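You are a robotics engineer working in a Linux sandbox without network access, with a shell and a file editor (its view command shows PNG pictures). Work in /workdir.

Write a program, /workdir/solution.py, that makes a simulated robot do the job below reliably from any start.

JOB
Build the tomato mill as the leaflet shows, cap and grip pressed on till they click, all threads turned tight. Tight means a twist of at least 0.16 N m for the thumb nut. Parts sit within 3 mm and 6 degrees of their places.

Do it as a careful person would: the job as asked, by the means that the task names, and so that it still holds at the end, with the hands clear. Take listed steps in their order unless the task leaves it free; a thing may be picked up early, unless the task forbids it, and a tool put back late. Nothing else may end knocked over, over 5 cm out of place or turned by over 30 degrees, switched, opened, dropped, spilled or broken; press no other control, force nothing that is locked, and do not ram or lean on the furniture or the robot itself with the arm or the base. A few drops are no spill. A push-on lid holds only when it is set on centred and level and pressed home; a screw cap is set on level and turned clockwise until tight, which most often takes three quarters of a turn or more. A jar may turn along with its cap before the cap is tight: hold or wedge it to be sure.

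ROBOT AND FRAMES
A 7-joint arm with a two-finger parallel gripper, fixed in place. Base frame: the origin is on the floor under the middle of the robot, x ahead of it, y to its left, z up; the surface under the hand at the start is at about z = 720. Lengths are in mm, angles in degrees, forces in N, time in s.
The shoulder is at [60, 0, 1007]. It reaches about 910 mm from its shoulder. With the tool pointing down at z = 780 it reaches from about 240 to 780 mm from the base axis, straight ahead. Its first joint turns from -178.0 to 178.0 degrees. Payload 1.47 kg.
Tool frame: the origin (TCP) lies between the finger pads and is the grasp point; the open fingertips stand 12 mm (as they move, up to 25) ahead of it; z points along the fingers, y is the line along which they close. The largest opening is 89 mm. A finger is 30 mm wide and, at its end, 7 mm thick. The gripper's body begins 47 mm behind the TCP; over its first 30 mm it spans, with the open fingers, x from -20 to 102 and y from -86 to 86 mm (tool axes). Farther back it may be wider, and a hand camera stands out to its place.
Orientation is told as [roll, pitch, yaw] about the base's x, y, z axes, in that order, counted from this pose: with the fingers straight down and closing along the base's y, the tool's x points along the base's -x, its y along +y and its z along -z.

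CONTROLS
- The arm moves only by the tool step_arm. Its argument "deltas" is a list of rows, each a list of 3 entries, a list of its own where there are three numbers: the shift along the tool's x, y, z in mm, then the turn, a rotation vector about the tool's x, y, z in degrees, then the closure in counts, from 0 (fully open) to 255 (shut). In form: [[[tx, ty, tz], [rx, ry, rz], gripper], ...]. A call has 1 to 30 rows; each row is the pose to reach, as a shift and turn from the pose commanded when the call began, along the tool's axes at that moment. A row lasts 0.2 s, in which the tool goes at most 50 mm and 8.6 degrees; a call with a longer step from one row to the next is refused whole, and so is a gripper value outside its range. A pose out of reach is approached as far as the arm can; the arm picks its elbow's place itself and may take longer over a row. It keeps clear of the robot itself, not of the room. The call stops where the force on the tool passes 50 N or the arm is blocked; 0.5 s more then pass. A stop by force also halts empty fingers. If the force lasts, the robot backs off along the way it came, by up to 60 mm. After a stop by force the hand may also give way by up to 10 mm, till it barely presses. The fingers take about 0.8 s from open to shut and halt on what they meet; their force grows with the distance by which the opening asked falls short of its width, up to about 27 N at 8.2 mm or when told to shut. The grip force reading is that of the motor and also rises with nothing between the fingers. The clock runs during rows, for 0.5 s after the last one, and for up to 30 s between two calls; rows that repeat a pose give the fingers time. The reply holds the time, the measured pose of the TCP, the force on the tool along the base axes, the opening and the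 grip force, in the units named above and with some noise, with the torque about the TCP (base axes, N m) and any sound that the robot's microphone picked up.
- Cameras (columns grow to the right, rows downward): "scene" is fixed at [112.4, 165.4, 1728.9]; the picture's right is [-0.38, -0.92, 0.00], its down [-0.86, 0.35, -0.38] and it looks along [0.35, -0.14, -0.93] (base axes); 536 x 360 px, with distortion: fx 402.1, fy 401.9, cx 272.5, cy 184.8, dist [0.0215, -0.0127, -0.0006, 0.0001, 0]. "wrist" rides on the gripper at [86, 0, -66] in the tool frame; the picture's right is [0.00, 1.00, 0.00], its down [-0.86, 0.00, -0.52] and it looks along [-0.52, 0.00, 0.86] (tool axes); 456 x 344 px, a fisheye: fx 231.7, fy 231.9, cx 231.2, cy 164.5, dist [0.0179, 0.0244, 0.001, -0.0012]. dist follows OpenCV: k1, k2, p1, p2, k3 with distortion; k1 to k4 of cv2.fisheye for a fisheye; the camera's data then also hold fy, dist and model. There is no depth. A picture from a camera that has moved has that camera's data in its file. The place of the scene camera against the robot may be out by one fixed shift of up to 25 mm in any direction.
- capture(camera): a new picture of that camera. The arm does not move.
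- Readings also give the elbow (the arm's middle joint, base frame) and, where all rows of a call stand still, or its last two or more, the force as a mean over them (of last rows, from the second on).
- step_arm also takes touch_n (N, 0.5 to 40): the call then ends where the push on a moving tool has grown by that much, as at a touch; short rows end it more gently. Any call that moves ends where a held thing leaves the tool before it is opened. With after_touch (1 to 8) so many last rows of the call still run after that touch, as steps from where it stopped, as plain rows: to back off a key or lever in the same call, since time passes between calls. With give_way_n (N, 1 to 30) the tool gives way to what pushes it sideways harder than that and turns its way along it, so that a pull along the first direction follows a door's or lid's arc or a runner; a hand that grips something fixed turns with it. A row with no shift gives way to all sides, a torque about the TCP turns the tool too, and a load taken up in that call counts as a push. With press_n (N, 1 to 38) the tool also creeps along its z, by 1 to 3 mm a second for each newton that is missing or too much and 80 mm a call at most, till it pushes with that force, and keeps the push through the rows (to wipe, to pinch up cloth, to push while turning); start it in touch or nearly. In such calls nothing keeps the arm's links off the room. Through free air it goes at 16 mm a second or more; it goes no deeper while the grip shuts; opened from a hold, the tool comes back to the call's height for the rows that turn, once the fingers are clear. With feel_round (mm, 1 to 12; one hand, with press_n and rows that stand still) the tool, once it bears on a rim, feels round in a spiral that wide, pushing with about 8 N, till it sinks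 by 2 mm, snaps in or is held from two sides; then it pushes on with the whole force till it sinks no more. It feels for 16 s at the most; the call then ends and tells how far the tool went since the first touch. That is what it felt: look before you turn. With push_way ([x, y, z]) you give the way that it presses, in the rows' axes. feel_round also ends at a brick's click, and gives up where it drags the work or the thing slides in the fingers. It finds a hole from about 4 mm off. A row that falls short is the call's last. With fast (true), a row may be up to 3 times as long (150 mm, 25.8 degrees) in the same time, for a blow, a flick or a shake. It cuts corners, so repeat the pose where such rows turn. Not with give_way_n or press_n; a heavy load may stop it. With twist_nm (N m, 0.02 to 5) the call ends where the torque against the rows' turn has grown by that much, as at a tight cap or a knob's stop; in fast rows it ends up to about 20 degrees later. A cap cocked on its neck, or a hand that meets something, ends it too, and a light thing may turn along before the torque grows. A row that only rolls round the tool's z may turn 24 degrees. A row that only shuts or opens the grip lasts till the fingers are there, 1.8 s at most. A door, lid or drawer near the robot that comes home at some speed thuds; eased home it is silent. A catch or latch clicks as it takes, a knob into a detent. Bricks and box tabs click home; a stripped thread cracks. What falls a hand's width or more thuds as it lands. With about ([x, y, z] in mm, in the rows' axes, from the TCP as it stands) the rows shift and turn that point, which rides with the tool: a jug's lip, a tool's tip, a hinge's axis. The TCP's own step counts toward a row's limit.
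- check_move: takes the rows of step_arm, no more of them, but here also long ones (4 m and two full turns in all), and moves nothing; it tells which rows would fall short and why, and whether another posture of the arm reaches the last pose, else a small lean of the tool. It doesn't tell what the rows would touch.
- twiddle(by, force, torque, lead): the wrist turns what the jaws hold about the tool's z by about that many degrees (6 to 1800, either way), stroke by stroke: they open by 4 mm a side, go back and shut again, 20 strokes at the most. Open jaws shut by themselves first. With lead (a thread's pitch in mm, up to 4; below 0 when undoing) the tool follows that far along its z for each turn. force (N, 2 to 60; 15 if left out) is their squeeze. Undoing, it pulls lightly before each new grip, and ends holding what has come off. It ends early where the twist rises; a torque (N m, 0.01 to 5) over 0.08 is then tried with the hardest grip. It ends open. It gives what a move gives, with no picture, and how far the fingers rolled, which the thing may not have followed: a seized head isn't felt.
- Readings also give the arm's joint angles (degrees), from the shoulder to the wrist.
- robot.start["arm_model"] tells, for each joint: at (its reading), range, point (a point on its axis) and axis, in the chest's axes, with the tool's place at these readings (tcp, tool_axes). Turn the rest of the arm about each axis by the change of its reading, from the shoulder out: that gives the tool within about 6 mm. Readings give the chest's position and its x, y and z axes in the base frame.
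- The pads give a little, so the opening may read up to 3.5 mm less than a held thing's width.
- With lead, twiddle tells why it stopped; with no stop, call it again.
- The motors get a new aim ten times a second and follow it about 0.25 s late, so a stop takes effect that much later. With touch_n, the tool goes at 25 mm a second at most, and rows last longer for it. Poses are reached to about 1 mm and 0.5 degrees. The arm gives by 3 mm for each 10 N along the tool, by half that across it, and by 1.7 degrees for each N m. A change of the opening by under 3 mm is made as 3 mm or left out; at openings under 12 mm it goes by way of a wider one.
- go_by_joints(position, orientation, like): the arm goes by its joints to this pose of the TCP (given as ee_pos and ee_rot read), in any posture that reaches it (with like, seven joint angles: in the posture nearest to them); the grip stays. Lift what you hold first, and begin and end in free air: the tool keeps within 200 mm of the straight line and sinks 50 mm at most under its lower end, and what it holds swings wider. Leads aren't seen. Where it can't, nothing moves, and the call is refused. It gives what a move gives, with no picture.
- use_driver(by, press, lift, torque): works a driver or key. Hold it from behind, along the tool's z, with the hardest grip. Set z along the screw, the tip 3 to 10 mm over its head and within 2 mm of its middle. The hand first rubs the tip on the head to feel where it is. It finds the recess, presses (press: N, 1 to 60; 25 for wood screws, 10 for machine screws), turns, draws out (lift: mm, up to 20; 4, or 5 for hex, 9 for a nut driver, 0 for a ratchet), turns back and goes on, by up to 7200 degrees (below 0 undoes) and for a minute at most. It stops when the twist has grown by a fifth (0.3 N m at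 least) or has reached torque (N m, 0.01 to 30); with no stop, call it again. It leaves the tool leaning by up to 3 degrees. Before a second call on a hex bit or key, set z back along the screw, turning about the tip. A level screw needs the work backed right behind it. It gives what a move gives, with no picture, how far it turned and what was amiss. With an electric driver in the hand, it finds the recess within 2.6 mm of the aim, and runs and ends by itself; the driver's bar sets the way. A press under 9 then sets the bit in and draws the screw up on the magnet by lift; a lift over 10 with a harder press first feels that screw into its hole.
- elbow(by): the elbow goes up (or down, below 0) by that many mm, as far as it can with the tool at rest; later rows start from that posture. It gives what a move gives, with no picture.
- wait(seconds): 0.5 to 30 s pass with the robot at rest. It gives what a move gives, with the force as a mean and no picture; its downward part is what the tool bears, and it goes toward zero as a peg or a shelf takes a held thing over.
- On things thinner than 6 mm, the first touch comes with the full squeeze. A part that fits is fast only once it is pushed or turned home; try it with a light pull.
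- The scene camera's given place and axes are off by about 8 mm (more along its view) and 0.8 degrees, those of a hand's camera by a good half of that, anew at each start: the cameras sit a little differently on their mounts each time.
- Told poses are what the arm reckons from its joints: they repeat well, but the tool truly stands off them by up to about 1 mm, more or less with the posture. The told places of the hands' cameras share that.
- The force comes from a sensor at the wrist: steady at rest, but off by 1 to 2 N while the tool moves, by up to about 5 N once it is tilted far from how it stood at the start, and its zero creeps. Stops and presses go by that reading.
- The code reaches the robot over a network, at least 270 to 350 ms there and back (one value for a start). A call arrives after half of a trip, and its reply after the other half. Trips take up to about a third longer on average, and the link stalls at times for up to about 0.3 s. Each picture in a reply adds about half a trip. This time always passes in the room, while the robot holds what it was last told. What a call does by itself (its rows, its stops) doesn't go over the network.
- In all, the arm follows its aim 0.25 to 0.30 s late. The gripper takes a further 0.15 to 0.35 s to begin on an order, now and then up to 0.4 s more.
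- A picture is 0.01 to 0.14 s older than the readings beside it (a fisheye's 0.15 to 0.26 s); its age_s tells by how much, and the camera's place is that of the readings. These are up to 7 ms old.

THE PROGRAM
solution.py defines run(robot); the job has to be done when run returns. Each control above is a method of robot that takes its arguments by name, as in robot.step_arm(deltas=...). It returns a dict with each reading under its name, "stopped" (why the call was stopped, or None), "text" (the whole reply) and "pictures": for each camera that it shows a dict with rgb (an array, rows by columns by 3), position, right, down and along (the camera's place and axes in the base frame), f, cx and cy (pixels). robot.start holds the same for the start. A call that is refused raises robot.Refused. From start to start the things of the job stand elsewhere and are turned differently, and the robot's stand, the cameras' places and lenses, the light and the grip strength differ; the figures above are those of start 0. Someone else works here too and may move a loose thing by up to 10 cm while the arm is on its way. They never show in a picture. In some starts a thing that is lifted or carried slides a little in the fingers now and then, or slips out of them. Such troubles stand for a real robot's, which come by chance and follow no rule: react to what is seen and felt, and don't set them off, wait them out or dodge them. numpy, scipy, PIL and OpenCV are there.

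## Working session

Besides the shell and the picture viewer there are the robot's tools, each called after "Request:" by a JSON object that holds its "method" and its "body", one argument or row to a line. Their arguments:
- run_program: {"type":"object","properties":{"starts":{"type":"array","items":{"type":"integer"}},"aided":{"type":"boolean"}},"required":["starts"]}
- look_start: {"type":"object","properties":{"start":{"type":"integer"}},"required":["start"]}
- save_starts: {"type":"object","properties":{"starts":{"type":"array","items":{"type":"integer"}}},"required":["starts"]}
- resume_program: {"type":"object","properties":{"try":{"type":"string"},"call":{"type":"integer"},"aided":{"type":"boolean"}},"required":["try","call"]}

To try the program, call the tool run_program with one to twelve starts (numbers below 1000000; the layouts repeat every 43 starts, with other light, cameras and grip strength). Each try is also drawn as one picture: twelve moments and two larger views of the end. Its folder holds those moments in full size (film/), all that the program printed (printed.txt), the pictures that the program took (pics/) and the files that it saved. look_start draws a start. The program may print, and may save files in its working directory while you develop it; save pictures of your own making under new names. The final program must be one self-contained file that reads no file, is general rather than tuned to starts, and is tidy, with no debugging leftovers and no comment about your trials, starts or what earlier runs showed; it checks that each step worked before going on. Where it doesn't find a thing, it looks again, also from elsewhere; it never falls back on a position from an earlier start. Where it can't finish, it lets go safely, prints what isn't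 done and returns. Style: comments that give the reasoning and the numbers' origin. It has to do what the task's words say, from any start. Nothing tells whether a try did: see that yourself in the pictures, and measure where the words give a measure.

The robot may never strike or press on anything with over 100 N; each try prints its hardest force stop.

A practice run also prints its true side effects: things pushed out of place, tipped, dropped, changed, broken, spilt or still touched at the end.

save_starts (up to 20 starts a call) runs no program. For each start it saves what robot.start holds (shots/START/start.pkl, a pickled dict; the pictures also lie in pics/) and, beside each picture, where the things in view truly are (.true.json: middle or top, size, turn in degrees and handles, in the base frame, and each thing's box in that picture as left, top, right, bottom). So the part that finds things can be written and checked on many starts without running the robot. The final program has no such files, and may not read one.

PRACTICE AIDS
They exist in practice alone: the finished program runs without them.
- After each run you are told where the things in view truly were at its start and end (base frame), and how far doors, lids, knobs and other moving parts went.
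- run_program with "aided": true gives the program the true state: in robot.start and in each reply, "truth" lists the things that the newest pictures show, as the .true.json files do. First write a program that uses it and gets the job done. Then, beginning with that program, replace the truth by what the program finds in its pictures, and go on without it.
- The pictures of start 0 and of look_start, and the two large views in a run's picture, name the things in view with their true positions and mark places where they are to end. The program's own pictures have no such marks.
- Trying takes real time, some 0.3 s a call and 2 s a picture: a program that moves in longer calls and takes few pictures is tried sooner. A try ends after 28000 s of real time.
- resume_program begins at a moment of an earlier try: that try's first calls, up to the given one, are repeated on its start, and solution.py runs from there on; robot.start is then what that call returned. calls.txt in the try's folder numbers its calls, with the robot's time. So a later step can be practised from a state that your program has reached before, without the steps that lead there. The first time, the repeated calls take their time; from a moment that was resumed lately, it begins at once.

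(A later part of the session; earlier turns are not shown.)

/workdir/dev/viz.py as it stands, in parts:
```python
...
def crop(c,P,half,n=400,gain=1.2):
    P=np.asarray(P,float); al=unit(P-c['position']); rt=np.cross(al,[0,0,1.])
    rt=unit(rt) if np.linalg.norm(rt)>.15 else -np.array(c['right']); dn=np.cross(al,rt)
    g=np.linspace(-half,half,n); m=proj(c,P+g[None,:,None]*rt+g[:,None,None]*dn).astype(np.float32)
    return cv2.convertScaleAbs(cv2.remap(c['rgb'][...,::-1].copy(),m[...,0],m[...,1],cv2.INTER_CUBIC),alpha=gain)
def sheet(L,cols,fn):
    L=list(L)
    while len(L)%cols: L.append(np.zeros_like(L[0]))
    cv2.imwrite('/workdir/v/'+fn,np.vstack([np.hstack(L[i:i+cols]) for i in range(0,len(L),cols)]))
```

```bash
cd /workdir/dev && cat src/30_parts.py src/40_hand.py
```

```text
# ---------------------------------------------------------------- the kit
# Sizes (mm) are those of the parts, measured in close pictures. Each part's
# origin is under its middle as it stands in the mill, z up.

TABLE = 720.0     # the surface under the hand
POST = 92.0       # the posts stand this far to either side of the mill's axis


def post(x):
    return Lathe([(0, 10), (9, 10), (9, 117), (4, 117), (4, 174.5), (3, 176.5), (0, 176.5)], x)


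def tube(bore, radius, height):
    return Shape([Lathe([(bore, 0), (radius, 0), (radius, height), (bore, height)])])


SHAPES = {
    'stand': Shape([Box((-110, 110), (-70, 70), (0, 10)), post(-POST), post(POST),
                    Lathe([(43, 10), (47, 10), (47, 14.5), (43, 14.5)])]),
    'bowl': Shape([Lathe([(0, 0), (39, 0), (52, 25), (57, 51), (54.5, 51), (49.5, 25), (35, 3), (0, 3)])]),
    'hopper': Shape([Lathe([(43, 0), (53, 0), (53, 3), (69.5, 56), (66, 56), (49.5, 3), (43, 3)]),
                     Box((68, 106), (-13, 13), (50, 65.6)), Box((-106, -68), (-13, 13), (50, 65.6))],
                    [rod(4.6, 49.8, 65.8, x) for x in (-POST, POST)]),
    'sieve': Shape([Lathe([(0, 0), (48.5, 0), (48.5, 3), (6, 3), (6, 22.5), (0, 22.5)])]),
    'paddle': Shape([Lathe([(6.5, 0), (11, 0), (11, 26), (5, 26), (5, 101), (0, 101), (0, 21), (6.5, 21)]),
                     Box((-3.3, 3.3), (-3.3, 3.3), (101, 115)), rod(2.9, 115, 125), Blade(44, 0, 330, 30.5, 3.5)]),
    'weight': tube(5.4, 20, 16),
    'sleeve': tube(4.5, 10, 20),
    'bar': Shape([Box((-106, 106), (-15, 15), (0, 10))],
                 [rod(4.6, -0.2, 10.2, -POST), rod(4.6, -0.2, 10.2, POST), rod(8.5, -0.2, 10.2)]),
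    'bush': Shape([Lathe([(5.3, 0), (8, 0), (8, 10), (13, 10), (13, 20), (5.3, 20)])]),
    'nut': Shape([Lathe([(4.4, 0), (8.3, 0), (8.3, 4), (14, 4), (14, 15), (4.4, 15)])]),
    'crank': Shape([Box((-10, 10), (-10, 10), (0, 12.4)), Box((10, 68), (-7.8, 7.8), (0.3, 8.2)), rod(4, 8.2, 33.4, 60)],
                   [Box((-3.7, 3.7), (-3.7, 3.7), (-0.2, 12.6))]),
    'cap': Shape([Lathe([(3.2, 0), (9.4, 0), (9.4, 12.6), (6.5, 16), (0, 16), (0, 10), (3.2, 10)])]),
    'grip': Shape([Lathe([(4.2, 0), (11, 0), (11, 34), (8, 38), (0, 38), (0, 24), (4.2, 24)])]),
    'board': Shape([Box((-135, 135), (-160, 160), (0, 10))]),
    'leaflet': Shape([Box((-210, 210), (0, 297), (-3, 0))]),
}


class Thing:
    def __init__(self, kind, pose):
        self.kind, self.shape, self.pose = kind, SHAPES[kind], pose

    @property
    def middle(self):
        return self.pose(self.shape.middle)

    def distance(self, points, within=60.0):
        """Least distance of these points from the thing, or `within` if that is less."""
        local = self.pose.local(points)
        local = local[(np.abs(local - self.shape.middle) < self.shape.box.half + within).all(1)]
        return self.shape.distance(local).min(initial=within)


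# ---------------------------------------------------------------- hand and arm

WIDEST = 88.8   # opening at 0 counts; it falls about evenly to nothing at 255


def tip_reach(width):
    """How far the fingertips stand ahead of the TCP: they swing on links of 55 mm."""
    return np.sqrt(55.0 ** 2 - (width / 2 - 8.9) ** 2) - 30.3


def pads(width):
    tip = tip_reach(width)
    return [Box((-15, 15), (s * width / 2, s * (width / 2 + 7)), (tip - 38, tip)) for s in (-1, 1)]


@functools.cache
def hand_shape(width):
    """Pads, fingers, knuckles, outer links and housing, in the tool frame."""
    tip, half, boxes = tip_reach(width), width / 2, pads(width)
    link = tip - 62 - 0.22 * width
    for s in (-1, 1):
        boxes += [Box((-9, 9), (s * (half + 7), s * (half + 13)), (tip - 45, tip - 10)),
                  Box((-16, 16), (s * (half + 2), s * (half + 22)), (tip - 58, tip - 39)),
                  Box((-16, 16), (s * min(half + 2, 18), s * (half + 22)), (-50, min(tip - 52, -46))),
                  Box((-8, 8), (s * (half + 20), s * (half + 34)), (link - 15, (tip - 48 + link) / 2)),
                  Box((-8, 8), (s * (half + 30), s * (54 + 0.4 * width)), (link - 22, link + 3))]
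    return Shape(boxes + [Box((-23, 23), (-54, 54), (-75, -47)), Box((-30, 30), (-54, 54), (-115, -75)),
                          Box((-40, 40), (-54, 54), (-290, -115))])


@functools.cache
def hand_points(width):
    """Points over the hand and its camera, dense enough that an 8 mm rod cannot hide between them."""
    camera = [Box((70, 110), (-13, 13), (-98, -60)), Box((30, 80), (-6, 6), (-130, -90))]
    points = []
    for box in hand_shape(width).solids + camera:
        step = 5.0 if box.half.max() < 25 else 7.5 if box.half.max() < 60 else 12.0
        grid = np.stack(np.meshgrid(*[np.linspace(-1, 1, int(np.ceil(2 * h / step)) + 1) for h in box.half]), -1)
        grid = grid.reshape(-1, 3)
        points.append(box.middle + box.half * grid[np.abs(grid).max(1) > 0.999])
    return np.vstack(points)


class Kinematics:
    """Forward and inverse kinematics from the arm model that the robot gives."""

    def __init__(self, start):
        model = start['arm_model']
        chest = Pose(start['chest position'], np.array(start['chest axes']).T)
        self.at, self.range = np.array(model['at']), np.array(model['range'])
        self.points, self.axes = chest(model['point']), unit(np.array(model['axis']) @ chest.R.T)
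        self.tool = chest @ Pose(model['tcp'], Rotation.from_matrix(np.array(model['tool_axes']).T).as_matrix())
        self.shoulder = self.points[1]

    def forward(self, q):
        """The tool's pose, and a point on each joint's axis with that axis."""
        R, p, points, axes = np.eye(3), np.zeros(3), [], []
        for point, axis, angle in zip(self.points, self.axes, q - self.at):
            points.append(R @ point + p)
            axes.append(R @ axis)
            R = R @ turn(axis * angle)
            p = points[-1] - R @ point
        return Pose(p, R) @ self.tool, np.array(points), np.array(axes)

    def inverse(self, pose, seed=None):
        """Joint angles with the elbow up and in the arm's plane, well inside the limits; or None."""
        if norm(pose(-247 * Z) - self.shoulder) > 725:    # 247 mm back to the wrist; 649 + 76 mm of arm
            return None
        azimuth = heading(pose(-200 * Z) - self.shoulder)
        if seed is None:
            out = np.degrees(np.arctan2(pose.axis @ turn(Z * azimuth)[:, 0], -pose.axis[2]))
            yaw = Pose(R=pose.R @ DOWN).yaw
            seed = [azimuth, 15, 0, 110, 0, 55 - out, 180 - (yaw - azimuth) % 360]
        q = np.array(seed, float)
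        ease = np.array([1, 1, 0.3, 1, 0.7, 1, 1])      # the third joint is to move least
        for _ in range(40):
            tool, points, axes = self.forward(q)
            error = np.r_[pose.p - tool.p, 200 * cv2.Rodrigues(pose.R @ tool.R.T)[0].ravel()]
            if norm(error) < 0.1:
                q[6] = wrap(q[6]) if abs(q[6]) > 180 else q[6]
                inside = (q > self.range[:, 0] + 8).all() and (q < self.range[:, 1] - 8).all()
                return q if inside and 22 < q[3] < 166 and abs(q[2]) < 45 and abs(q[4]) < 115 else None
            J = np.hstack([np.cross(axes, tool.p - points), 200 * axes]).T * ease
            move = np.degrees(ease * (J.T @ np.linalg.solve(J @ J.T + 25 * np.eye(6), error)))
            q += move * min(1, 25 / np.abs(move).max())
        return None

    def forearm(self, q):
        """Points on the middle line of forearm and wrist, which are about 60 mm thick around it."""
        points = self.forward(q)[1]
        return np.vstack([np.linspace(points[3], points[4], 8), points[6:]])


def between(a, b, share):
    return Pose(a.p + (b.p - a.p) * share, a.R @ turn(turn_of(a.R.T @ b.R) * share))


class Arm:
    """The robot's controls in base-frame poses, with its latest readings."""

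    def __init__(self, robot):
        self.robot, self.counts = robot, 0
        self.kinematics = Kinematics(robot.start)
        self.read(robot.start)

    def read(self, reply):
        self.reply, self.stopped, self.text = reply, reply.get('stopped'), reply['text']
        self.pose = Pose(reply['ee_pos'], Rotation.from_euler('xyz', reply['ee_rot'], degrees=True).as_matrix() @ DOWN)
        self.q, self.width = np.array(reply['joint angles']), reply['grip_width']
        self.force, self.torque = np.array(reply['wrist_force']), np.array(reply['ft_torque'])
        return not self.stopped

    def rows(self, poses):
        steps = [self.pose.inverse() @ pose for pose in poses]
        return [[step.p.tolist(), turn_of(step.R).tolist(), self.counts] for step in steps]

    def step(self, poses, **options):
        """One call through these poses; True unless something stopped it."""
        return self.read(self.robot.step_arm(deltas=self.rows(poses), **options))

    def line(self, *goals, stride=40.0, **options):
        """Straight lines through the goals, at most `stride` mm a row."""
        poses = [self.pose]
        for goal in goals:
            start = poses[-1]
            rows = max(1, norm(goal.p - start.p) / stride, norm(turn_of(start.R.T @ goal.R)) / 7.5)
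            poses += [between(start, goal, s) for s in np.linspace(0, 1, int(np.ceil(rows)) + 1)[1:]]
        return all(self.step(poses[k:k + 30], **options) for k in range(1, len(poses), 30))

    def by_joints(self, pose, q):
        angles = Rotation.from_matrix(pose.R @ DOWN).as_euler('xyz', degrees=True)
        return self.read(self.robot.go_by_joints(position=pose.p.tolist(), orientation=angles.tolist(), like=q.tolist()))

    def jaws(self, width):
        self.counts = int(round(255 * np.clip(1 - width / WIDEST, 0, 1)))
        self.step([self.pose])

    def wait(self, seconds=0.5):
        self.read(self.robot.wait(seconds=seconds))
```

```bash
cd /workdir/dev && cat meas.py e2.py viz.py base0.py
```

```text
import sys,pickle
exec(open('src/10_geom.py').read()); exec(open('src/20_solids.py').read())
import base0
def tipz(w): return 12+np.sqrt(55**2-(w/2-8.9)**2)-42
def hand(w):
    t=tipz(w); h=w/2; S=[]
    for s in (-1,1):
        S+=[Box((-15,15),(s*h,s*(h+7)),(t-39,t)),Box((-10,10),(s*(h+6),s*(h+14)),(t-45,t-9)),Box((-16,16),(s*h,s*(h+24)),(t-60,t-38)),Box((-16,16),(s*10,s*(h+42)),(-90,t-50))]
    return Shape(S+[Box((-22,22),(-54,54),(-160,-47))])
class V:
    mount=Pose()
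    def __init__(s,c,src):
        s.c=c; s.img=cv2.cvtColor(c['rgb'],cv2.COLOR_RGB2Lab).astype(np.float32); s.tool=Pose(c['p'],c['R']); s.w=c['w']
        A=np.array([c['right'],c['down'],c['along']]).T; U,_,W=np.linalg.svd(A); s.told=Pose(c['position'],U@W)
        if src=='ee': s.told=s.tool@NOM
        if src=='mix': s.told=Pose((Pose(s.tool.p,s.told.R@NOM.R.T)@NOM).p,s.told.R)
        s.own=Pose()
    @property
    def cam(s): return s.told@s.own@V.mount
    def proj(s,P):
        k=s.cam; return base0.proj(dict(s.c,position=k.p,right=k.R[:,0],down=k.R[:,1],along=k.R[:,2]),P)
NOM=Pose([86.5,0,-67.5],np.array([[0,1,0],[-.856,0,-.517],[-.517,0,.856]]).T/[1,1.00001,1.00001])
def samples(v,shape,pose,step,rng,others=(),nohand=False):
    eye=v.cam.p; e=pose.local(eye); P,T=shape.edges(e,step); ids=np.zeros(len(P))
    ok=~shape.blocks(P+unit(e-P)*.8,e,-.15); W=pose(P)
    if not nohand: ok&=~hand(v.w).blocks(v.tool.local(W),v.tool.local(eye),3)
    for sh,po in others:
        if sh is not shape or po is not pose: ok&=~sh.blocks(po.local(W+unit(eye-W)*2),po.local(eye),.5)
    uv=v.proj(W); ok&=(uv>8).all(1)&(uv<[447,335]).all(1)&(norm(uv-[231,164])<255)
    P,T,W,uv,ids=P[ok],T[ok],W[ok],uv[ok],ids[ok]
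    if len(P)<3: return None
    t=unit(v.proj(W+.1*T@pose.R.T)-uv); n=t[:,::-1]*[1,-1]
    s=np.arange(-rng-1,rng+1.01,.5)
    m=(uv[:,None,None]+n[:,None,None]*s[None,:,None,None]+t[:,None,None]*np.array([-1,0,1.])[None,None,:,None]).astype(np.float32)
    pr=cv2.remap(v.img,m[...,0].reshape(len(P),-1),m[...,1].reshape(len(P),-1),cv2.INTER_CUBIC).reshape(len(P),len(s),3,3).mean(2)
    g=norm((pr[:,2:]-pr[:,:-2])*[1,1.5,1.5]); s=s[1:-1]
    pk=(g[:,1:-1]>=g[:,:-2])&(g[:,1:-1]>g[:,2:]); sc=pk*np.sqrt(g[:,1:-1])*np.exp(-.5*(s[1:-1]/(rng*.7))**2)
    k=sc.argmax(1)+1; i=np.arange(len(P)); a,b,c=g[i,k-1],g[i,k],g[i,k+1]
    off=s[k]+.25*(a-c)/np.minimum(a-2*b+c,-1e-6); w=np.clip((b-4)/15,0,1)*(sc.max(1)>0); off=np.where(w>0,off,0)
    G=np.stack([((v.proj(W+.1*d)-uv)*n).sum(1)*10 for d in np.eye(3)],1)
    return dict(P=P,T=T,W=W,uv=uv,n=n,off=off,w=w,G=G,ids=ids)
def bundle(views,things,ranges=(10,8,6,4,3,2,2),mount=True,own=0,maxd=330,fixed=()):
    n=len(things); N=6+6*n+6*len(views)
    for rng in ranges:
        rows=[];data=[]
        for vi,v in enumerate(views):
            for j,(sh,po) in enumerate(things):
                if norm(v.cam.p-po(sh.middle))>maxd: continue
                d=samples(v,sh,po,max(1.5,sh.radius/25),rng,things)
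                if d is None: continue
                J=np.zeros((len(d['W']),N)); k=v.cam
                J[:,:3]=-d['G']@k.R; J[:,3:6]=-np.cross(d['W']-k.p,d['G'])@k.R*np.pi/180
                J[:,6+6*n+6*vi:][:,:6]=J[:,:6]
                J[:,6+6*j:9+6*j]=d['G']; J[:,9+6*j:12+6*j]=np.cross(d['W']-po.p,d['G'])*np.pi/180
                rows.append((J,d['off'],d['w'])); data.append((vi,j,d))
        J,r,w=[np.concatenate(a) for a in zip(*rows)]; x=np.zeros(N); x0=np.zeros(N)
        pri=np.full(N,1e-2); pri[:6]=1e-2 if mount else 1e9; pri[6+6*n:]=np.tile([1/own**2]*3+[1/(own*.1)**2]*3,len(views))*3 if own else 1e9
        for j in range(n):
            if j not in fixed: pri[9+6*j:11+6*j]=1e6
            else: pri[9+6*j:11+6*j]=1e-2
        for vi,v in enumerate(views): x0[6+6*n+6*vi:][:6]=np.r_[v.own.p,turn_of(v.own.R)]
        for it in range(8):
            ww=w/(1+((r-J@x)/max(.5,rng/4))**2)**2; x=np.linalg.solve((J.T*ww)@J+np.diag(pri),(J.T*ww)@r-pri*x0)
        V.mount=V.mount@Pose(x[:3],turn(x[3:6]))
        for j,(sh,po) in enumerate(things): po.p+=x[6+6*j:9+6*j]; po.R=turn(x[9+6*j:12+6*j])@po.R
        for vi,v in enumerate(views): y=x[6+6*n+6*vi:]; v.own=v.own@Pose(y[:3],turn(y[3:6]))
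    print('rng',rng,'med',np.median(np.abs(r-J@x)[w>.5]).round(3),'mount',V.mount.p.round(2),turn_of(V.mount.R).round(2))
    return data
def overlay(v,things,P,half,n=400,gain=1.1,nohand=False):
    k=v.cam; P=np.asarray(P,float); al=unit(P-k.p); rt=np.cross(al,Z); rt=unit(rt) if norm(rt)>.15 else unit(np.cross(al,k.R[:,1])); dn=np.cross(al,rt)
    g=np.linspace(-half,half,n); m=v.proj(P+g[None,:,None]*rt+g[:,None,None]*dn).astype(np.float32)
    im=cv2.convertScaleAbs(cv2.remap(v.c['rgb'][...,::-1].copy(),m[...,0],m[...,1],cv2.INTER_CUBIC),alpha=gain)
    for sh,po in things:
        d=samples(v,sh,po,half/50,2,things,nohand)
        if d is None: continue
        q=d['W']-k.p; q=q/(q@al)[:,None]*norm(P-k.p)
        for x,y in zip(q@rt,q@dn): cv2.circle(im,(int(((x/half+1)/2*(n-1))*16),int(((y/half+1)/2*(n-1))*16)),14,(255,0,255),-1,cv2.LINE_AA,4)
    return im
from viz import sheet
def report(data,things,names,which=None):
    for j,(sh,po) in enumerate(things):
        if which and names[j] not in which: continue
        D=[d for vi,jj,d in data if jj==j]
        if not D: continue
        P,T,G,off,w=[np.concatenate([d[k] for d in D]) for k in ('P','T','G','off','w')]; G=G@po.R
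        out=[]
        for s in sh.solids+sh.holes:
            if isinstance(s,Lathe):
                q=P-s.origin; r=np.hypot(q[:,0],q[:,1]); rad=unit(q*[1,1,0]); cur=[]
                for r0,z0 in s.outline:
                    if r0: cur.append((f'({r0:g},{z0:g})',(abs(r-r0)<.01)&(abs(q[:,2]-z0)<.01),[rad,Z+0*rad],(r0,z0)))
                for (r0,z0),(r1,z1) in s.sides:
                    if abs(z1-z0)>2.5: cur.append((f'side{r0:g},{z0:g}-{z1:g}',(abs(T[:,2])>.1)&(abs(r-r0-(r1-r0)*(q[:,2]-z0)/(z1-z0))<.01)&((q[:,2]-z0)*(q[:,2]-z1)<0),[rad],((r0+r1)/2,)))
                for nm,m,dirs,base in cur:
                    if (w[m]>.3).sum()<8: continue
                    J=np.stack([(G*d).sum(1)[m] for d in dirs],1); x=np.zeros(len(dirs))
                    for it in range(10): ww=w[m]/(1+((off[m]-J@x)/.6)**2)**2; x=np.linalg.solve((J.T*ww)@J+np.eye(len(x))*.1,(J.T*ww)@off[m])
                    out.append(f'{nm}>{",".join(f"{a:.1f}" for a in x+base)}'+(f'@{s.origin[0]:g}' if s.origin[0] else '')+f'[{ww.sum():.0f}]')
            elif isinstance(s,Box):
                q=P-s.middle; on=abs(abs(q)-s.half)<.01; m=(on.sum(1)>=2)&(abs(q)<s.half+.01).all(1)
                if m.sum()<8: continue
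                J=np.stack([G[m,k]*(on[m,k]&(q[m,k]*sg>0)) for k in range(3) for sg in (-1,1)],1); x=np.zeros(6)
                for it in range(10): ww=w[m]/(1+((off[m]-J@x)/.6)**2)**2; x=np.linalg.solve((J.T*ww)@J+np.eye(6)*.1,(J.T*ww)@off[m])
                out.append('box'+str((np.array([s.middle[k]+sg*s.half[k] for k in range(3) for sg in (-1,1)])+x).round(1).tolist()))
        print(names[j],'z0 %.1f'%po.p[2],' '.join(out))
import pickle,time
NOM=Pose([86.5,0,-67.5],np.array([[0,1,0],[-.856,0,-.517],[-.517,0,.856]]).T/[1,1.00001,1.00001])
NAMES={'mill stand':'stand','catch bowl':'bowl','red hopper':'hopper','sieve disc':'sieve','mill paddle':'paddle','press weight':'weight','orange sleeve':'sleeve','bridge bar':'bar','flanged bush':'bush','mill crank':'crank','thumb nut':'nut','red cap':'cap','wooden grip':'grip'}
def tool_at(p,az,out,rel): return Pose(p,turn(Z*az)@turn(-Y*out)@turn(Z*rel)@DOWN)
def run(robot):
    a=Arm(robot); K=a.kinematics; shots=[]; log=open('log.txt','w'); truth={}
    def shot(tag):
        o=robot.capture(camera='wrist'); c=dict(o['pictures']['wrist'],p=a.pose.p,R=a.pose.R,w=a.width,truth=o.get('truth'),tag=tag,q=a.q); shots.append(c)
        for t in c['truth']: truth[t['name'],tuple(t['centre'])]=t
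    def jump(P):
        q=K.inverse(P)
        if q is None: print('noik',file=log); return False
        t0=a.reply['time_s']; dq=abs(q-a.q).max()
        try: a.by_joints(P,q)
        except robot.Refused as e: print('refused',e,q.round(),a.q.round(),file=log); return False
        print('jump %.0f deg %.1f s'%(dq,a.reply['time_s']-t0),(a.q-q).round(1),(a.pose.p-P.p).round(1),turn_of(P.R.T@a.pose.R).round(1),a.stopped,file=log); return True
    def view(az,r,z,out):
        T=tool_at([0,0,0],az,out,180); return T.shifted(K.shoulder*[1,1,0]+turn(Z*az)[:,0]*r+Z*z-T(NOM.p))
    a.line(Pose([*a.pose.p[:2],1060],a.pose.R))
    az0=heading(a.pose.p-K.shoulder); jump(view(az0,430,1150,28))
    AZ=[-40,-5,30,65,100]
    for az in (AZ if az0<30 else AZ[::-1]):
        if abs(heading(a.pose.p-K.shoulder)-az)>60: jump(view((az+heading(a.pose.p-K.shoulder))/2,430,1150,28))
        jump(view(az,430,1150,28)); shot(('survey',az))
    st=[t for t in truth.values() if t['name']=='mill stand'][0]; c=np.array(st['centre']); az=heading(c-K.shoulder)
    for rel,out in ((180,25),(300,0),(60,0)):
        P=tool_at([c[0],c[1],975],az,out,rel)
        if abs(heading(a.pose.p-K.shoulder)-az)>60: jump(view((az+heading(a.pose.p-K.shoulder))/2,430,1150,28))
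        if jump(P): shot(('stand',rel))
    odd=[t for t in truth.values() if t['name'] in NAMES and (t['tilt'] or t['name'] in ('mill paddle','mill crank'))]
    tall=[Thing('stand',upright([c[0],c[1],720],st['yaw']))]+[Thing('paddle',upright([*t['centre'][:2],730])) for t in truth.values() if t['name']=='mill paddle']
    lf=[t for t in truth.values() if t['name']=='mill leaflet']
    if lf:
        t=lf[0]; R=turn(Z*t['yaw']); tall.append(Thing('leaflet',Pose(np.array([*t['centre'][:2],722])+R@[0,-96,0],R@turn(X*63))))
    for t in sorted(odd,key=lambda t:heading(np.array(t['centre'])-K.shoulder)):
        c=np.array(t['centre']); az=heading(c-K.shoulder); h=max(70,t['size'][0]*.7)+(40 if t['name']=='mill paddle' else 0); got=[]
        for extra,out in itertools.product((0,30,60,100),(0,15,30,40)):
            got=[]
            for rel in range(30,331,30):
                P=tool_at(c,az,out,rel); P=P.shifted(-P.axis*(h+extra))
                if K.inverse(P) is not None and min(x.distance(P(hand_points(88))) for x in tall)>15: got.append((rel,P))
            pairs=[(abs(abs(u[0]-v[0])-105)+abs(u[0]+v[0]-360)*.1,u,v) for u in got for v in got if 60<=v[0]-u[0]<=270]
            if pairs: break
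        if not pairs: print('no view',t['name'],file=log); continue
        _,u,v=min(pairs,key=lambda x:x[0])
        for rel,P in (u,v):
            ok=rel==v[0] and all(min(x.distance(between(a.pose,P,s)(hand_points(88))) for x in tall)>12 for s in np.linspace(0,1,12)) and v[0]-u[0]<170
            if not ok:
                def high(T):
                    T=Pose([*T.p[:2],960],T.R)
                    for k in range(30):
                        if K.inverse(T) is not None: break
                        T=T.shifted(-10*unit((T.p-K.shoulder)*[1,1,0]))
                    return T
                if a.pose.p[2]<950: a.line(high(a.pose))
                if abs(heading(a.pose.p-K.shoulder)-az)>60: jump(view((az+heading(a.pose.p-K.shoulder))/2,430,1100,28))
                if not jump(high(P)): break
            a.line(P); shot((t['name'],t['centre']))
            print(t['name'],rel,out,extra,(a.pose.p-P.p).round(1),a.q.round(),a.stopped,file=log)
    pickle.dump(shots,open('shots.pkl','wb')); log.close()
from base0 import *
def crop(c,P,half,n=400,gain=1.2):
    P=np.asarray(P,float); al=unit(P-c['position']); rt=np.cross(al,[0,0,1.])
    rt=unit(rt) if np.linalg.norm(rt)>.15 else -np.array(c['right']); dn=np.cross(al,rt)
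    g=np.linspace(-half,half,n); m=proj(c,P+g[None,:,None]*rt+g[:,None,None]*dn).astype(np.float32)
    return cv2.convertScaleAbs(cv2.remap(c['rgb'][...,::-1].copy(),m[...,0],m[...,1],cv2.INTER_CUBIC),alpha=gain)
def sheet(L,cols,fn):
    L=list(L)
    while len(L)%cols: L.append(np.zeros_like(L[0]))
    cv2.imwrite('/workdir/v/'+fn,np.vstack([np.hstack(L[i:i+cols]) for i in range(0,len(L),cols)]))
import numpy as np, cv2, pickle, time
from scipy.spatial.transform import Rotation as Rot
R0 = np.diag([-1., 1., -1.])
def unit(v):
    v=np.asarray(v,float); return v/np.linalg.norm(v,axis=-1,keepdims=True)
def rpy(r,p,y): return Rot.from_euler('xyz',[r,p,y],degrees=True).as_matrix()@R0
def rv(v): return Rot.from_rotvec(np.asarray(v,float),degrees=True).as_matrix()
def torv(R): return Rot.from_matrix(R).as_rotvec(degrees=True)
def rays(c,uv):
    uv=np.asarray(uv,float).reshape(-1,1,2)
    K=np.array([[c['f'],0,c['cx']],[0,c['fy'],c['cy']],[0,0,1.]])
    D=np.array(c['dist'],float)
    n=(cv2.fisheye.undistortPoints(uv,K,D) if c['model']=='fisheye' else cv2.undistortPoints(uv,K,D)).reshape(-1,2)
    return unit(n[:,:1]*np.array(c['right'])+n[:,1:]*np.array(c['down'])+np.array(c['along']))
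def onz(c,uv,z):
    d=rays(c,uv); p=np.array(c['position']); return p+d*((z-p[2])/d[:,2:])
def proj(c,P):
    P=np.asarray(P,float); sh=P.shape[:-1]
    q=(P.reshape(-1,3)-np.array(c['position']))@np.array([c['right'],c['down'],c['along']]).T
    D=c['dist']
    if c['model']=='fisheye':
        r=np.hypot(q[:,0],q[:,1])+1e-9; t=np.arctan2(r,q[:,2]); t2=t*t
        s=t*(1+t2*(D[0]+t2*(D[1]+t2*(D[2]+t2*D[3]))))/r
        x,y=q[:,0]*s,q[:,1]*s
    else:
        a,b=q[:,0]/q[:,2],q[:,1]/q[:,2]; r2=a*a+b*b; s=1+r2*(D[0]+r2*(D[1]+r2*D[4]))
        x=a*s+2*D[2]*a*b+D[3]*(r2+2*a*a); y=b*s+D[2]*(r2+2*b*b)+2*D[3]*a*b
    return np.stack([c['f']*x+c['cx'],c['fy']*y+c['cy']],-1).reshape(sh+(2,))
class Arm:
    def __init__(s,robot):
        s.r=robot; s.g=0; s.take(robot.start); s.shots=[]
    def take(s,o):
        s.o=o; s.p=np.array(o['ee_pos'],float); s.R=rpy(*o['ee_rot']); return o
    def go(s,p=None,R=None,g=None,step=45,turn=8,hold=0,**kw):
        p=s.p if p is None else np.asarray(p,float); R=s.R if R is None else R
        if g is not None: s.g=g
        while True:
            d=s.R.T@(p-s.p); w=torv(s.R.T@R)
            n=int(max(1,np.ceil(np.linalg.norm(d)/step),np.ceil(np.linalg.norm(w)/turn)))
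            m=min(n,30-hold)
            rows=[[list(map(float,d*(i+1)/n)),list(map(float,w*(i+1)/n)),int(s.g)] for i in range(m)]
            if m==n: rows+=[rows[-1]]*hold
            o=s.take(s.r.step_arm(deltas=rows,**kw))
            if o['stopped']: print('  stopped:',o['stopped'])
            if m==n or o['stopped']: return o
    def shot(s,cam='wrist',tag=''):
        o=s.r.capture(camera=cam)
        c=dict(o['pictures'][cam]); c['p']=s.p.copy(); c['R']=s.R.copy(); c['truth']=o.get('truth'); c['tag']=tag; c['w']=s.o['grip_width']
        s.shots.append(c); return c
    def save(s): pickle.dump(s.shots,open('shots.pkl','wb'))
    def show(s,t=''):
        o=s.o; print(t,'t',o['time_s'],'p',o['ee_pos'],'r',o['ee_rot'],'F',o['wrist_force'],'T',o['ft_torque'],'w',o['grip_width'],'gf',o['gripper_force'],'q',o['joint angles'],o['stopped'])
CAM=np.array([86,0,-66.]); ALONG=unit([-0.517,0,0.856])
def lookat(P,dist,yaw,pitch):
    R=rpy(0,pitch,yaw); return np.asarray(P,float)-R@ALONG*dist-R@CAM,R
def Rz(a): return rv([0,0,a])
def polar(p,R):
    az=np.degrees(np.arctan2(p[1],p[0]-60)); M=Rz(-az)@R@R0
    z=M[:,2]; ax=np.cross([0,0,1],z); n=np.linalg.norm(ax); sw=ax/max(n,1e-9)*np.degrees(np.arctan2(n,z[2]))
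    T=rv(-sw)@M
    return np.array([np.hypot(p[0]-60,p[1]),az,p[2],sw[0],sw[1],np.degrees(np.arctan2(T[1,0],T[0,0]))%360])
def unpolar(q):
    return np.array([60,0,q[2]])+Rz(q[1])[:,0]*q[0], Rz(q[1])@rv([q[3],q[4],0])@Rz(q[5])@R0
def sweep(a,qs):
    q0=polar(a.p,a.R); q0[5]+=360*np.round((180-a.o['joint angles'][6]-q0[5])/360); P=[]
    for q in qs:
        d=q-q0; n=int(np.ceil(max(np.linalg.norm([d[0],np.radians(d[1])*max(q[0],q0[0]),d[2]])/44,np.linalg.norm([d[3],d[4],abs(d[1]+d[5])+.5*abs(d[1])])/7.5,1)))
        P+=[unpolar(q0+d*(i+1)/n) for i in range(n)]; q0=q
    for k in range(0,len(P),28):
        rows=[[list(map(float,a.R.T@(p-a.p))),list(map(float,torv(a.R.T@R))),int(a.g)] for p,R in P[k:k+28]]
        o=a.take(a.r.step_arm(deltas=rows+rows[-1:]))
        if o['stopped']: print('stopped',o['stopped']); return False
    return True
def handpts():
    B=[(-15,15,-58,58,-40,12),(-20,20,-86,86,-80,-35),(-40,40,-55,55,-260,-47),(68,108,-15,15,-100,-60),(30,80,-8,8,-130,-80),(-110,110,-110,110,-330,-200)]
    return np.vstack([np.stack(np.meshgrid(*[np.linspace(b[2*i],b[2*i+1],int((b[2*i+1]-b[2*i])/14)+2) for i in range(3)]),-1).reshape(-1,3) for b in B])
HP=handpts()
def clear(p,R,things):
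    X=p+HP@R.T; d=X[:,2].min()-730
    for t in things:
        if 'board' in t['name']: continue
        q=np.abs((X-t['centre'])@Rz(t['yaw']))-np.array(t['size'])/2*(1 if not t['tilt'] else 1.4)
        d=min(d,(np.linalg.norm(np.maximum(q,0),axis=1)+np.minimum(q.max(1),0)).min())
    return d
def reach(p,R):
    z=R[:,2]; W=p-247*z-[60,0,1007]; f=W-[0,0,250]; u=unit(f-z*(f@z)+1e-6); h=unit([W[0],W[1],0]); u=unit(h-z*(h@z))
    return np.linalg.norm(W-76*u)
def travel(a,p,R,things):
    q=polar(p,R); q0=polar(a.p,a.R); q0[5]+=360*np.round((180-a.o['joint angles'][6]-q0[5])/360)
    for h in (0,860,900,950,1000,1050):
        u,v=q0.copy(),q.copy()
        for w in (u,v):
            w[2]=max(w[2],h)
            while reach(*unpolar(w))>635 and h: w[0]-=10
        qs=[u,v,q] if h else [q]
        if all(clear(*unpolar(s+(e-s)*t),things)>6 for s,e in zip([q0]+qs,qs) for t in np.linspace(0,1,14)[1:]): break
    return sweep(a,qs)
```

```bash
cd /workdir/dev && python - <<'E'
import pickle,cv2,numpy as np
from viz import sheet
S=pickle.load(open('../runs/010_start5/shots.pkl','rb'))
print([s['tag'] for s in S]); print(S[0].keys())
sheet([s['rgb'][...,::-1] for s in S[:8]],3,'a.png')
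for t in S[1]['truth']: print(t)
E
```

```text
[('survey', -40), ('survey', -5), ('survey', 30), ('survey', 65), ('survey', 100), ('stand', 180), ('stand', 300), ('stand', 60), ('wooden grip', [365.0, -387.0, 741.0]), ('wooden grip', [365.0, -387.0, 741.0]), ('mill paddle', [441.0, -391.0, 792.0]), ('mill paddle', [441.0, -391.0, 792.0]), ('mill crank', [398.0, -279.0, 747.0]), ('mill crank', [398.0, -279.0, 747.0]), ('red cap', [298.0, -151.0, 729.0]), ('red cap', [298.0, -151.0, 729.0]), ('thumb nut', [544.0, -168.0, 730.0]), ('thumb nut', [544.0, -168.0, 730.0])]
dict_keys(['position', 'right', 'down', 'along', 'f', 'cx', 'cy', 'fy', 'dist', 'model', 'age_s', 'rgb', 'p', 'R', 'w', 'truth', 'tag', 'q'])
{'name': 'mill stand', 'centre': [413.0, -10.0, 808.0], 'size': [220.0, 140.0, 176.0], 'yaw': 94.0, 'tilt': 0, 'foot_top_z': [720.0, 896.0]}
{'name': 'catch bowl', 'centre': [590.0, 214.0, 755.0], 'size': [114.0, 114.0, 51.0], 'yaw': -13.0, 'tilt': 0, 'foot_top_z': [730.0, 781.0]}
{'name': 'red hopper', 'centre': [348.0, 251.0, 762.0], 'size': [212.0, 139.0, 65.0], 'yaw': 128.0, 'tilt': 0, 'foot_top_z': [730.0, 795.0]}
{'name': 'sieve disc', 'centre': [545.0, 350.0, 741.0], 'size': [97.0, 97.0, 23.0], 'yaw': -89.0, 'tilt': 0, 'foot_top_z': [730.0, 753.0]}
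{'name': 'mill paddle', 'centre': [441.0, -391.0, 792.0], 'size': [88.0, 88.0, 125.0], 'yaw': -92.0, 'tilt': 0, 'foot_top_z': [730.0, 855.0]}
{'name': 'press weight', 'centre': [472.0, -206.0, 738.0], 'size': [40.0, 40.0, 16.0], 'yaw': -10.0, 'tilt': 0, 'foot_top_z': [730.0, 746.0]}
{'name': 'orange sleeve', 'centre': [551.0, -227.0, 740.0], 'size': [20.0, 20.0, 20.0], 'yaw': -153.0, 'tilt': 0, 'foot_top_z': [730.0, 750.0]}
{'name': 'orange sleeve', 'centre': [364.0, -201.0, 740.0], 'size': [20.0, 20.0, 20.0], 'yaw': -98.0, 'tilt': 0, 'foot_top_z': [730.0, 750.0]}
{'name': 'bridge bar', 'centre': [304.0, -306.0, 735.0], 'size': [212.0, 30.0, 10.0], 'yaw': -92.0, 'tilt': 0, 'foot_top_z': [730.0, 740.0]}
{'name': 'flanged bush', 'centre': [543.0, -279.0, 740.0], 'size': [26.0, 25.0, 20.0], 'yaw': -135.0, 'tilt': 0, 'foot_top_z': [730.0, 750.0]}
{'name': 'mill crank', 'centre': [398.0, -279.0, 747.0], 'size': [78.0, 20.0, 34.0], 'yaw': 121.0, 'tilt': 0, 'foot_top_z': [730.0, 764.0]}
{'name': 'thumb nut', 'centre': [544.0, -168.0, 730.0], 'size': [28.0, 28.0, 15.0], 'yaw': 56.0, 'tilt': 19, 'foot_top_z': [716.0, 743.0]}
{'name': 'thumb nut', 'centre': [519.0, -379.0, 737.0], 'size': [28.0, 28.0, 15.0], 'yaw': -83.0, 'tilt': 0, 'foot_top_z': [730.0, 745.0]}
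{'name': 'red cap', 'centre': [298.0, -151.0, 729.0], 'size': [19.0, 19.0, 16.0], 'yaw': 170.0, 'tilt': 87, 'foot_top_z': [720.0, 739.0]}
{'name': 'wooden grip', 'centre': [365.0, -387.0, 741.0], 'size': [22.0, 22.0, 38.0], 'yaw': -17.0, 'tilt': 90, 'foot_top_z': [730.0, 752.0]}
{'name': 'mill parts board', 'centre': [439.0, -311.0, 733.0], 'size': [270.0, 320.0, 26.0], 'yaw': -92.0, 'tilt': 0, 'foot_top_z': [720.0, 746.0]}
```

View /workdir/v/a.png

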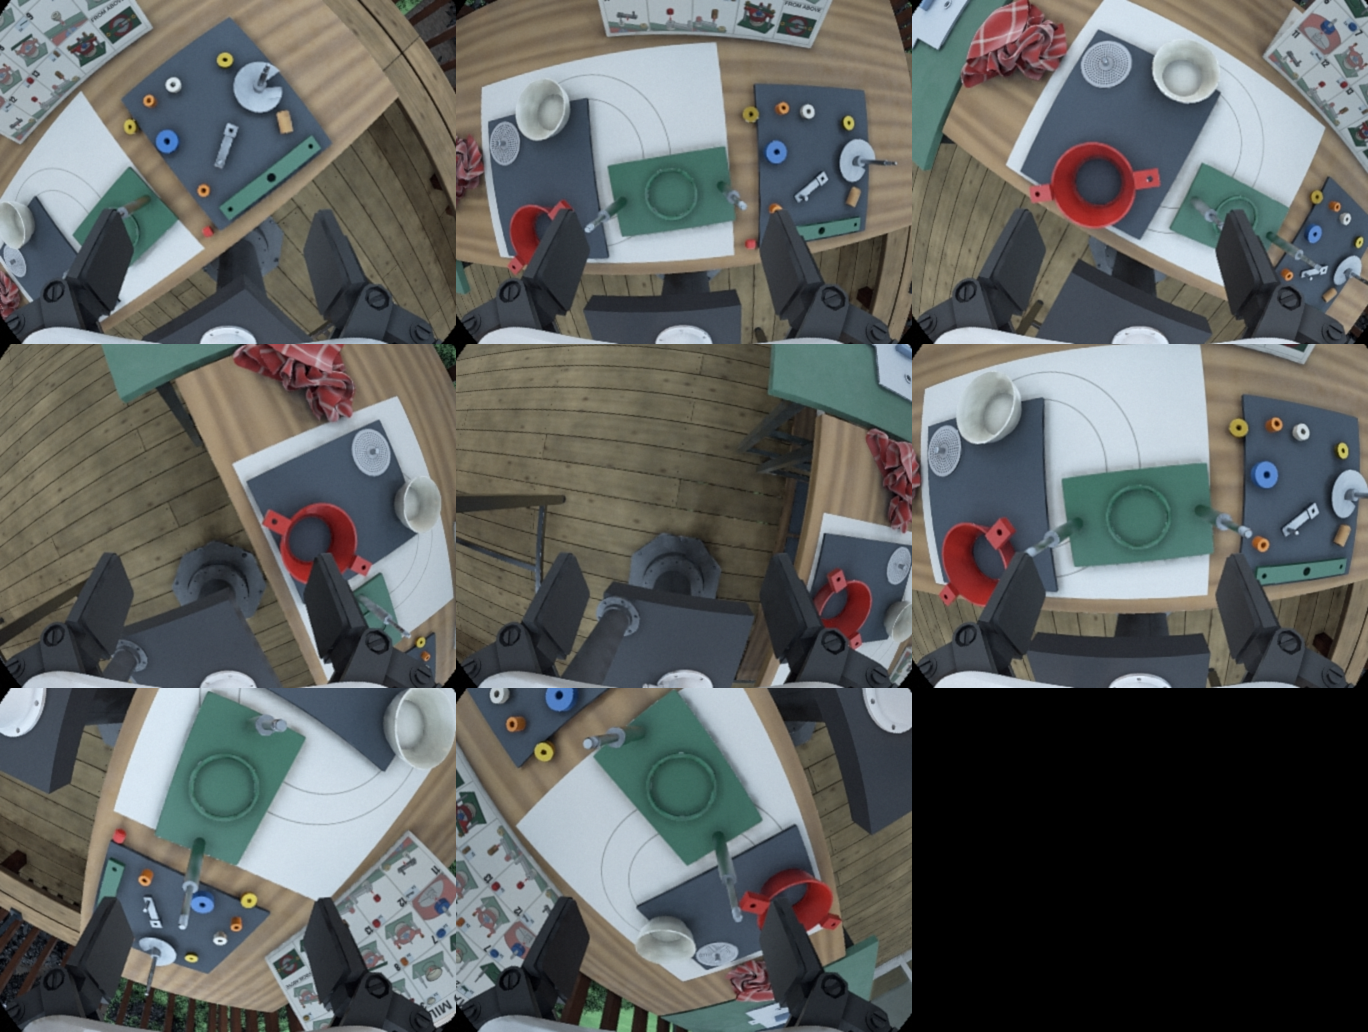

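View /workdir/start0/pics/000_scene.png

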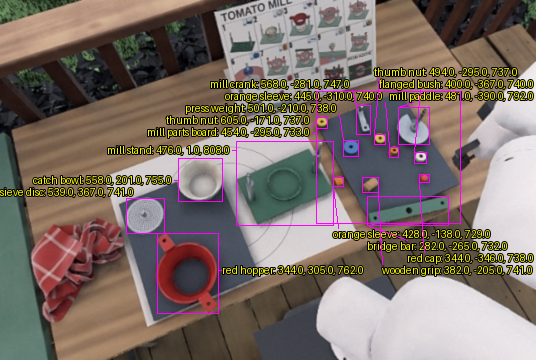

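```bash
cd /workdir/dev && cat > c2.py <<'E'
from common import *
from viz import crop
L=[]
for f in SETS:
    S=pickle.load(open(f,'rb')); n=0
    for c in S:
        if c['tag'][0] in('wooden grip',) and num(f) in (0,10,19,26,36,38) or c['tag'][0] in('thumb nut','red cap') and num(f) in (5,15,22,39):
            im=crop(c,c['tag'][1],35,220,1.15); cv2.putText(im,str(num(f)),(3,14),0,.5,(0,255,0)); L.append(im)
sheet(L,7,'a.png')
E
python c2.py
```

```text
(no output)
```

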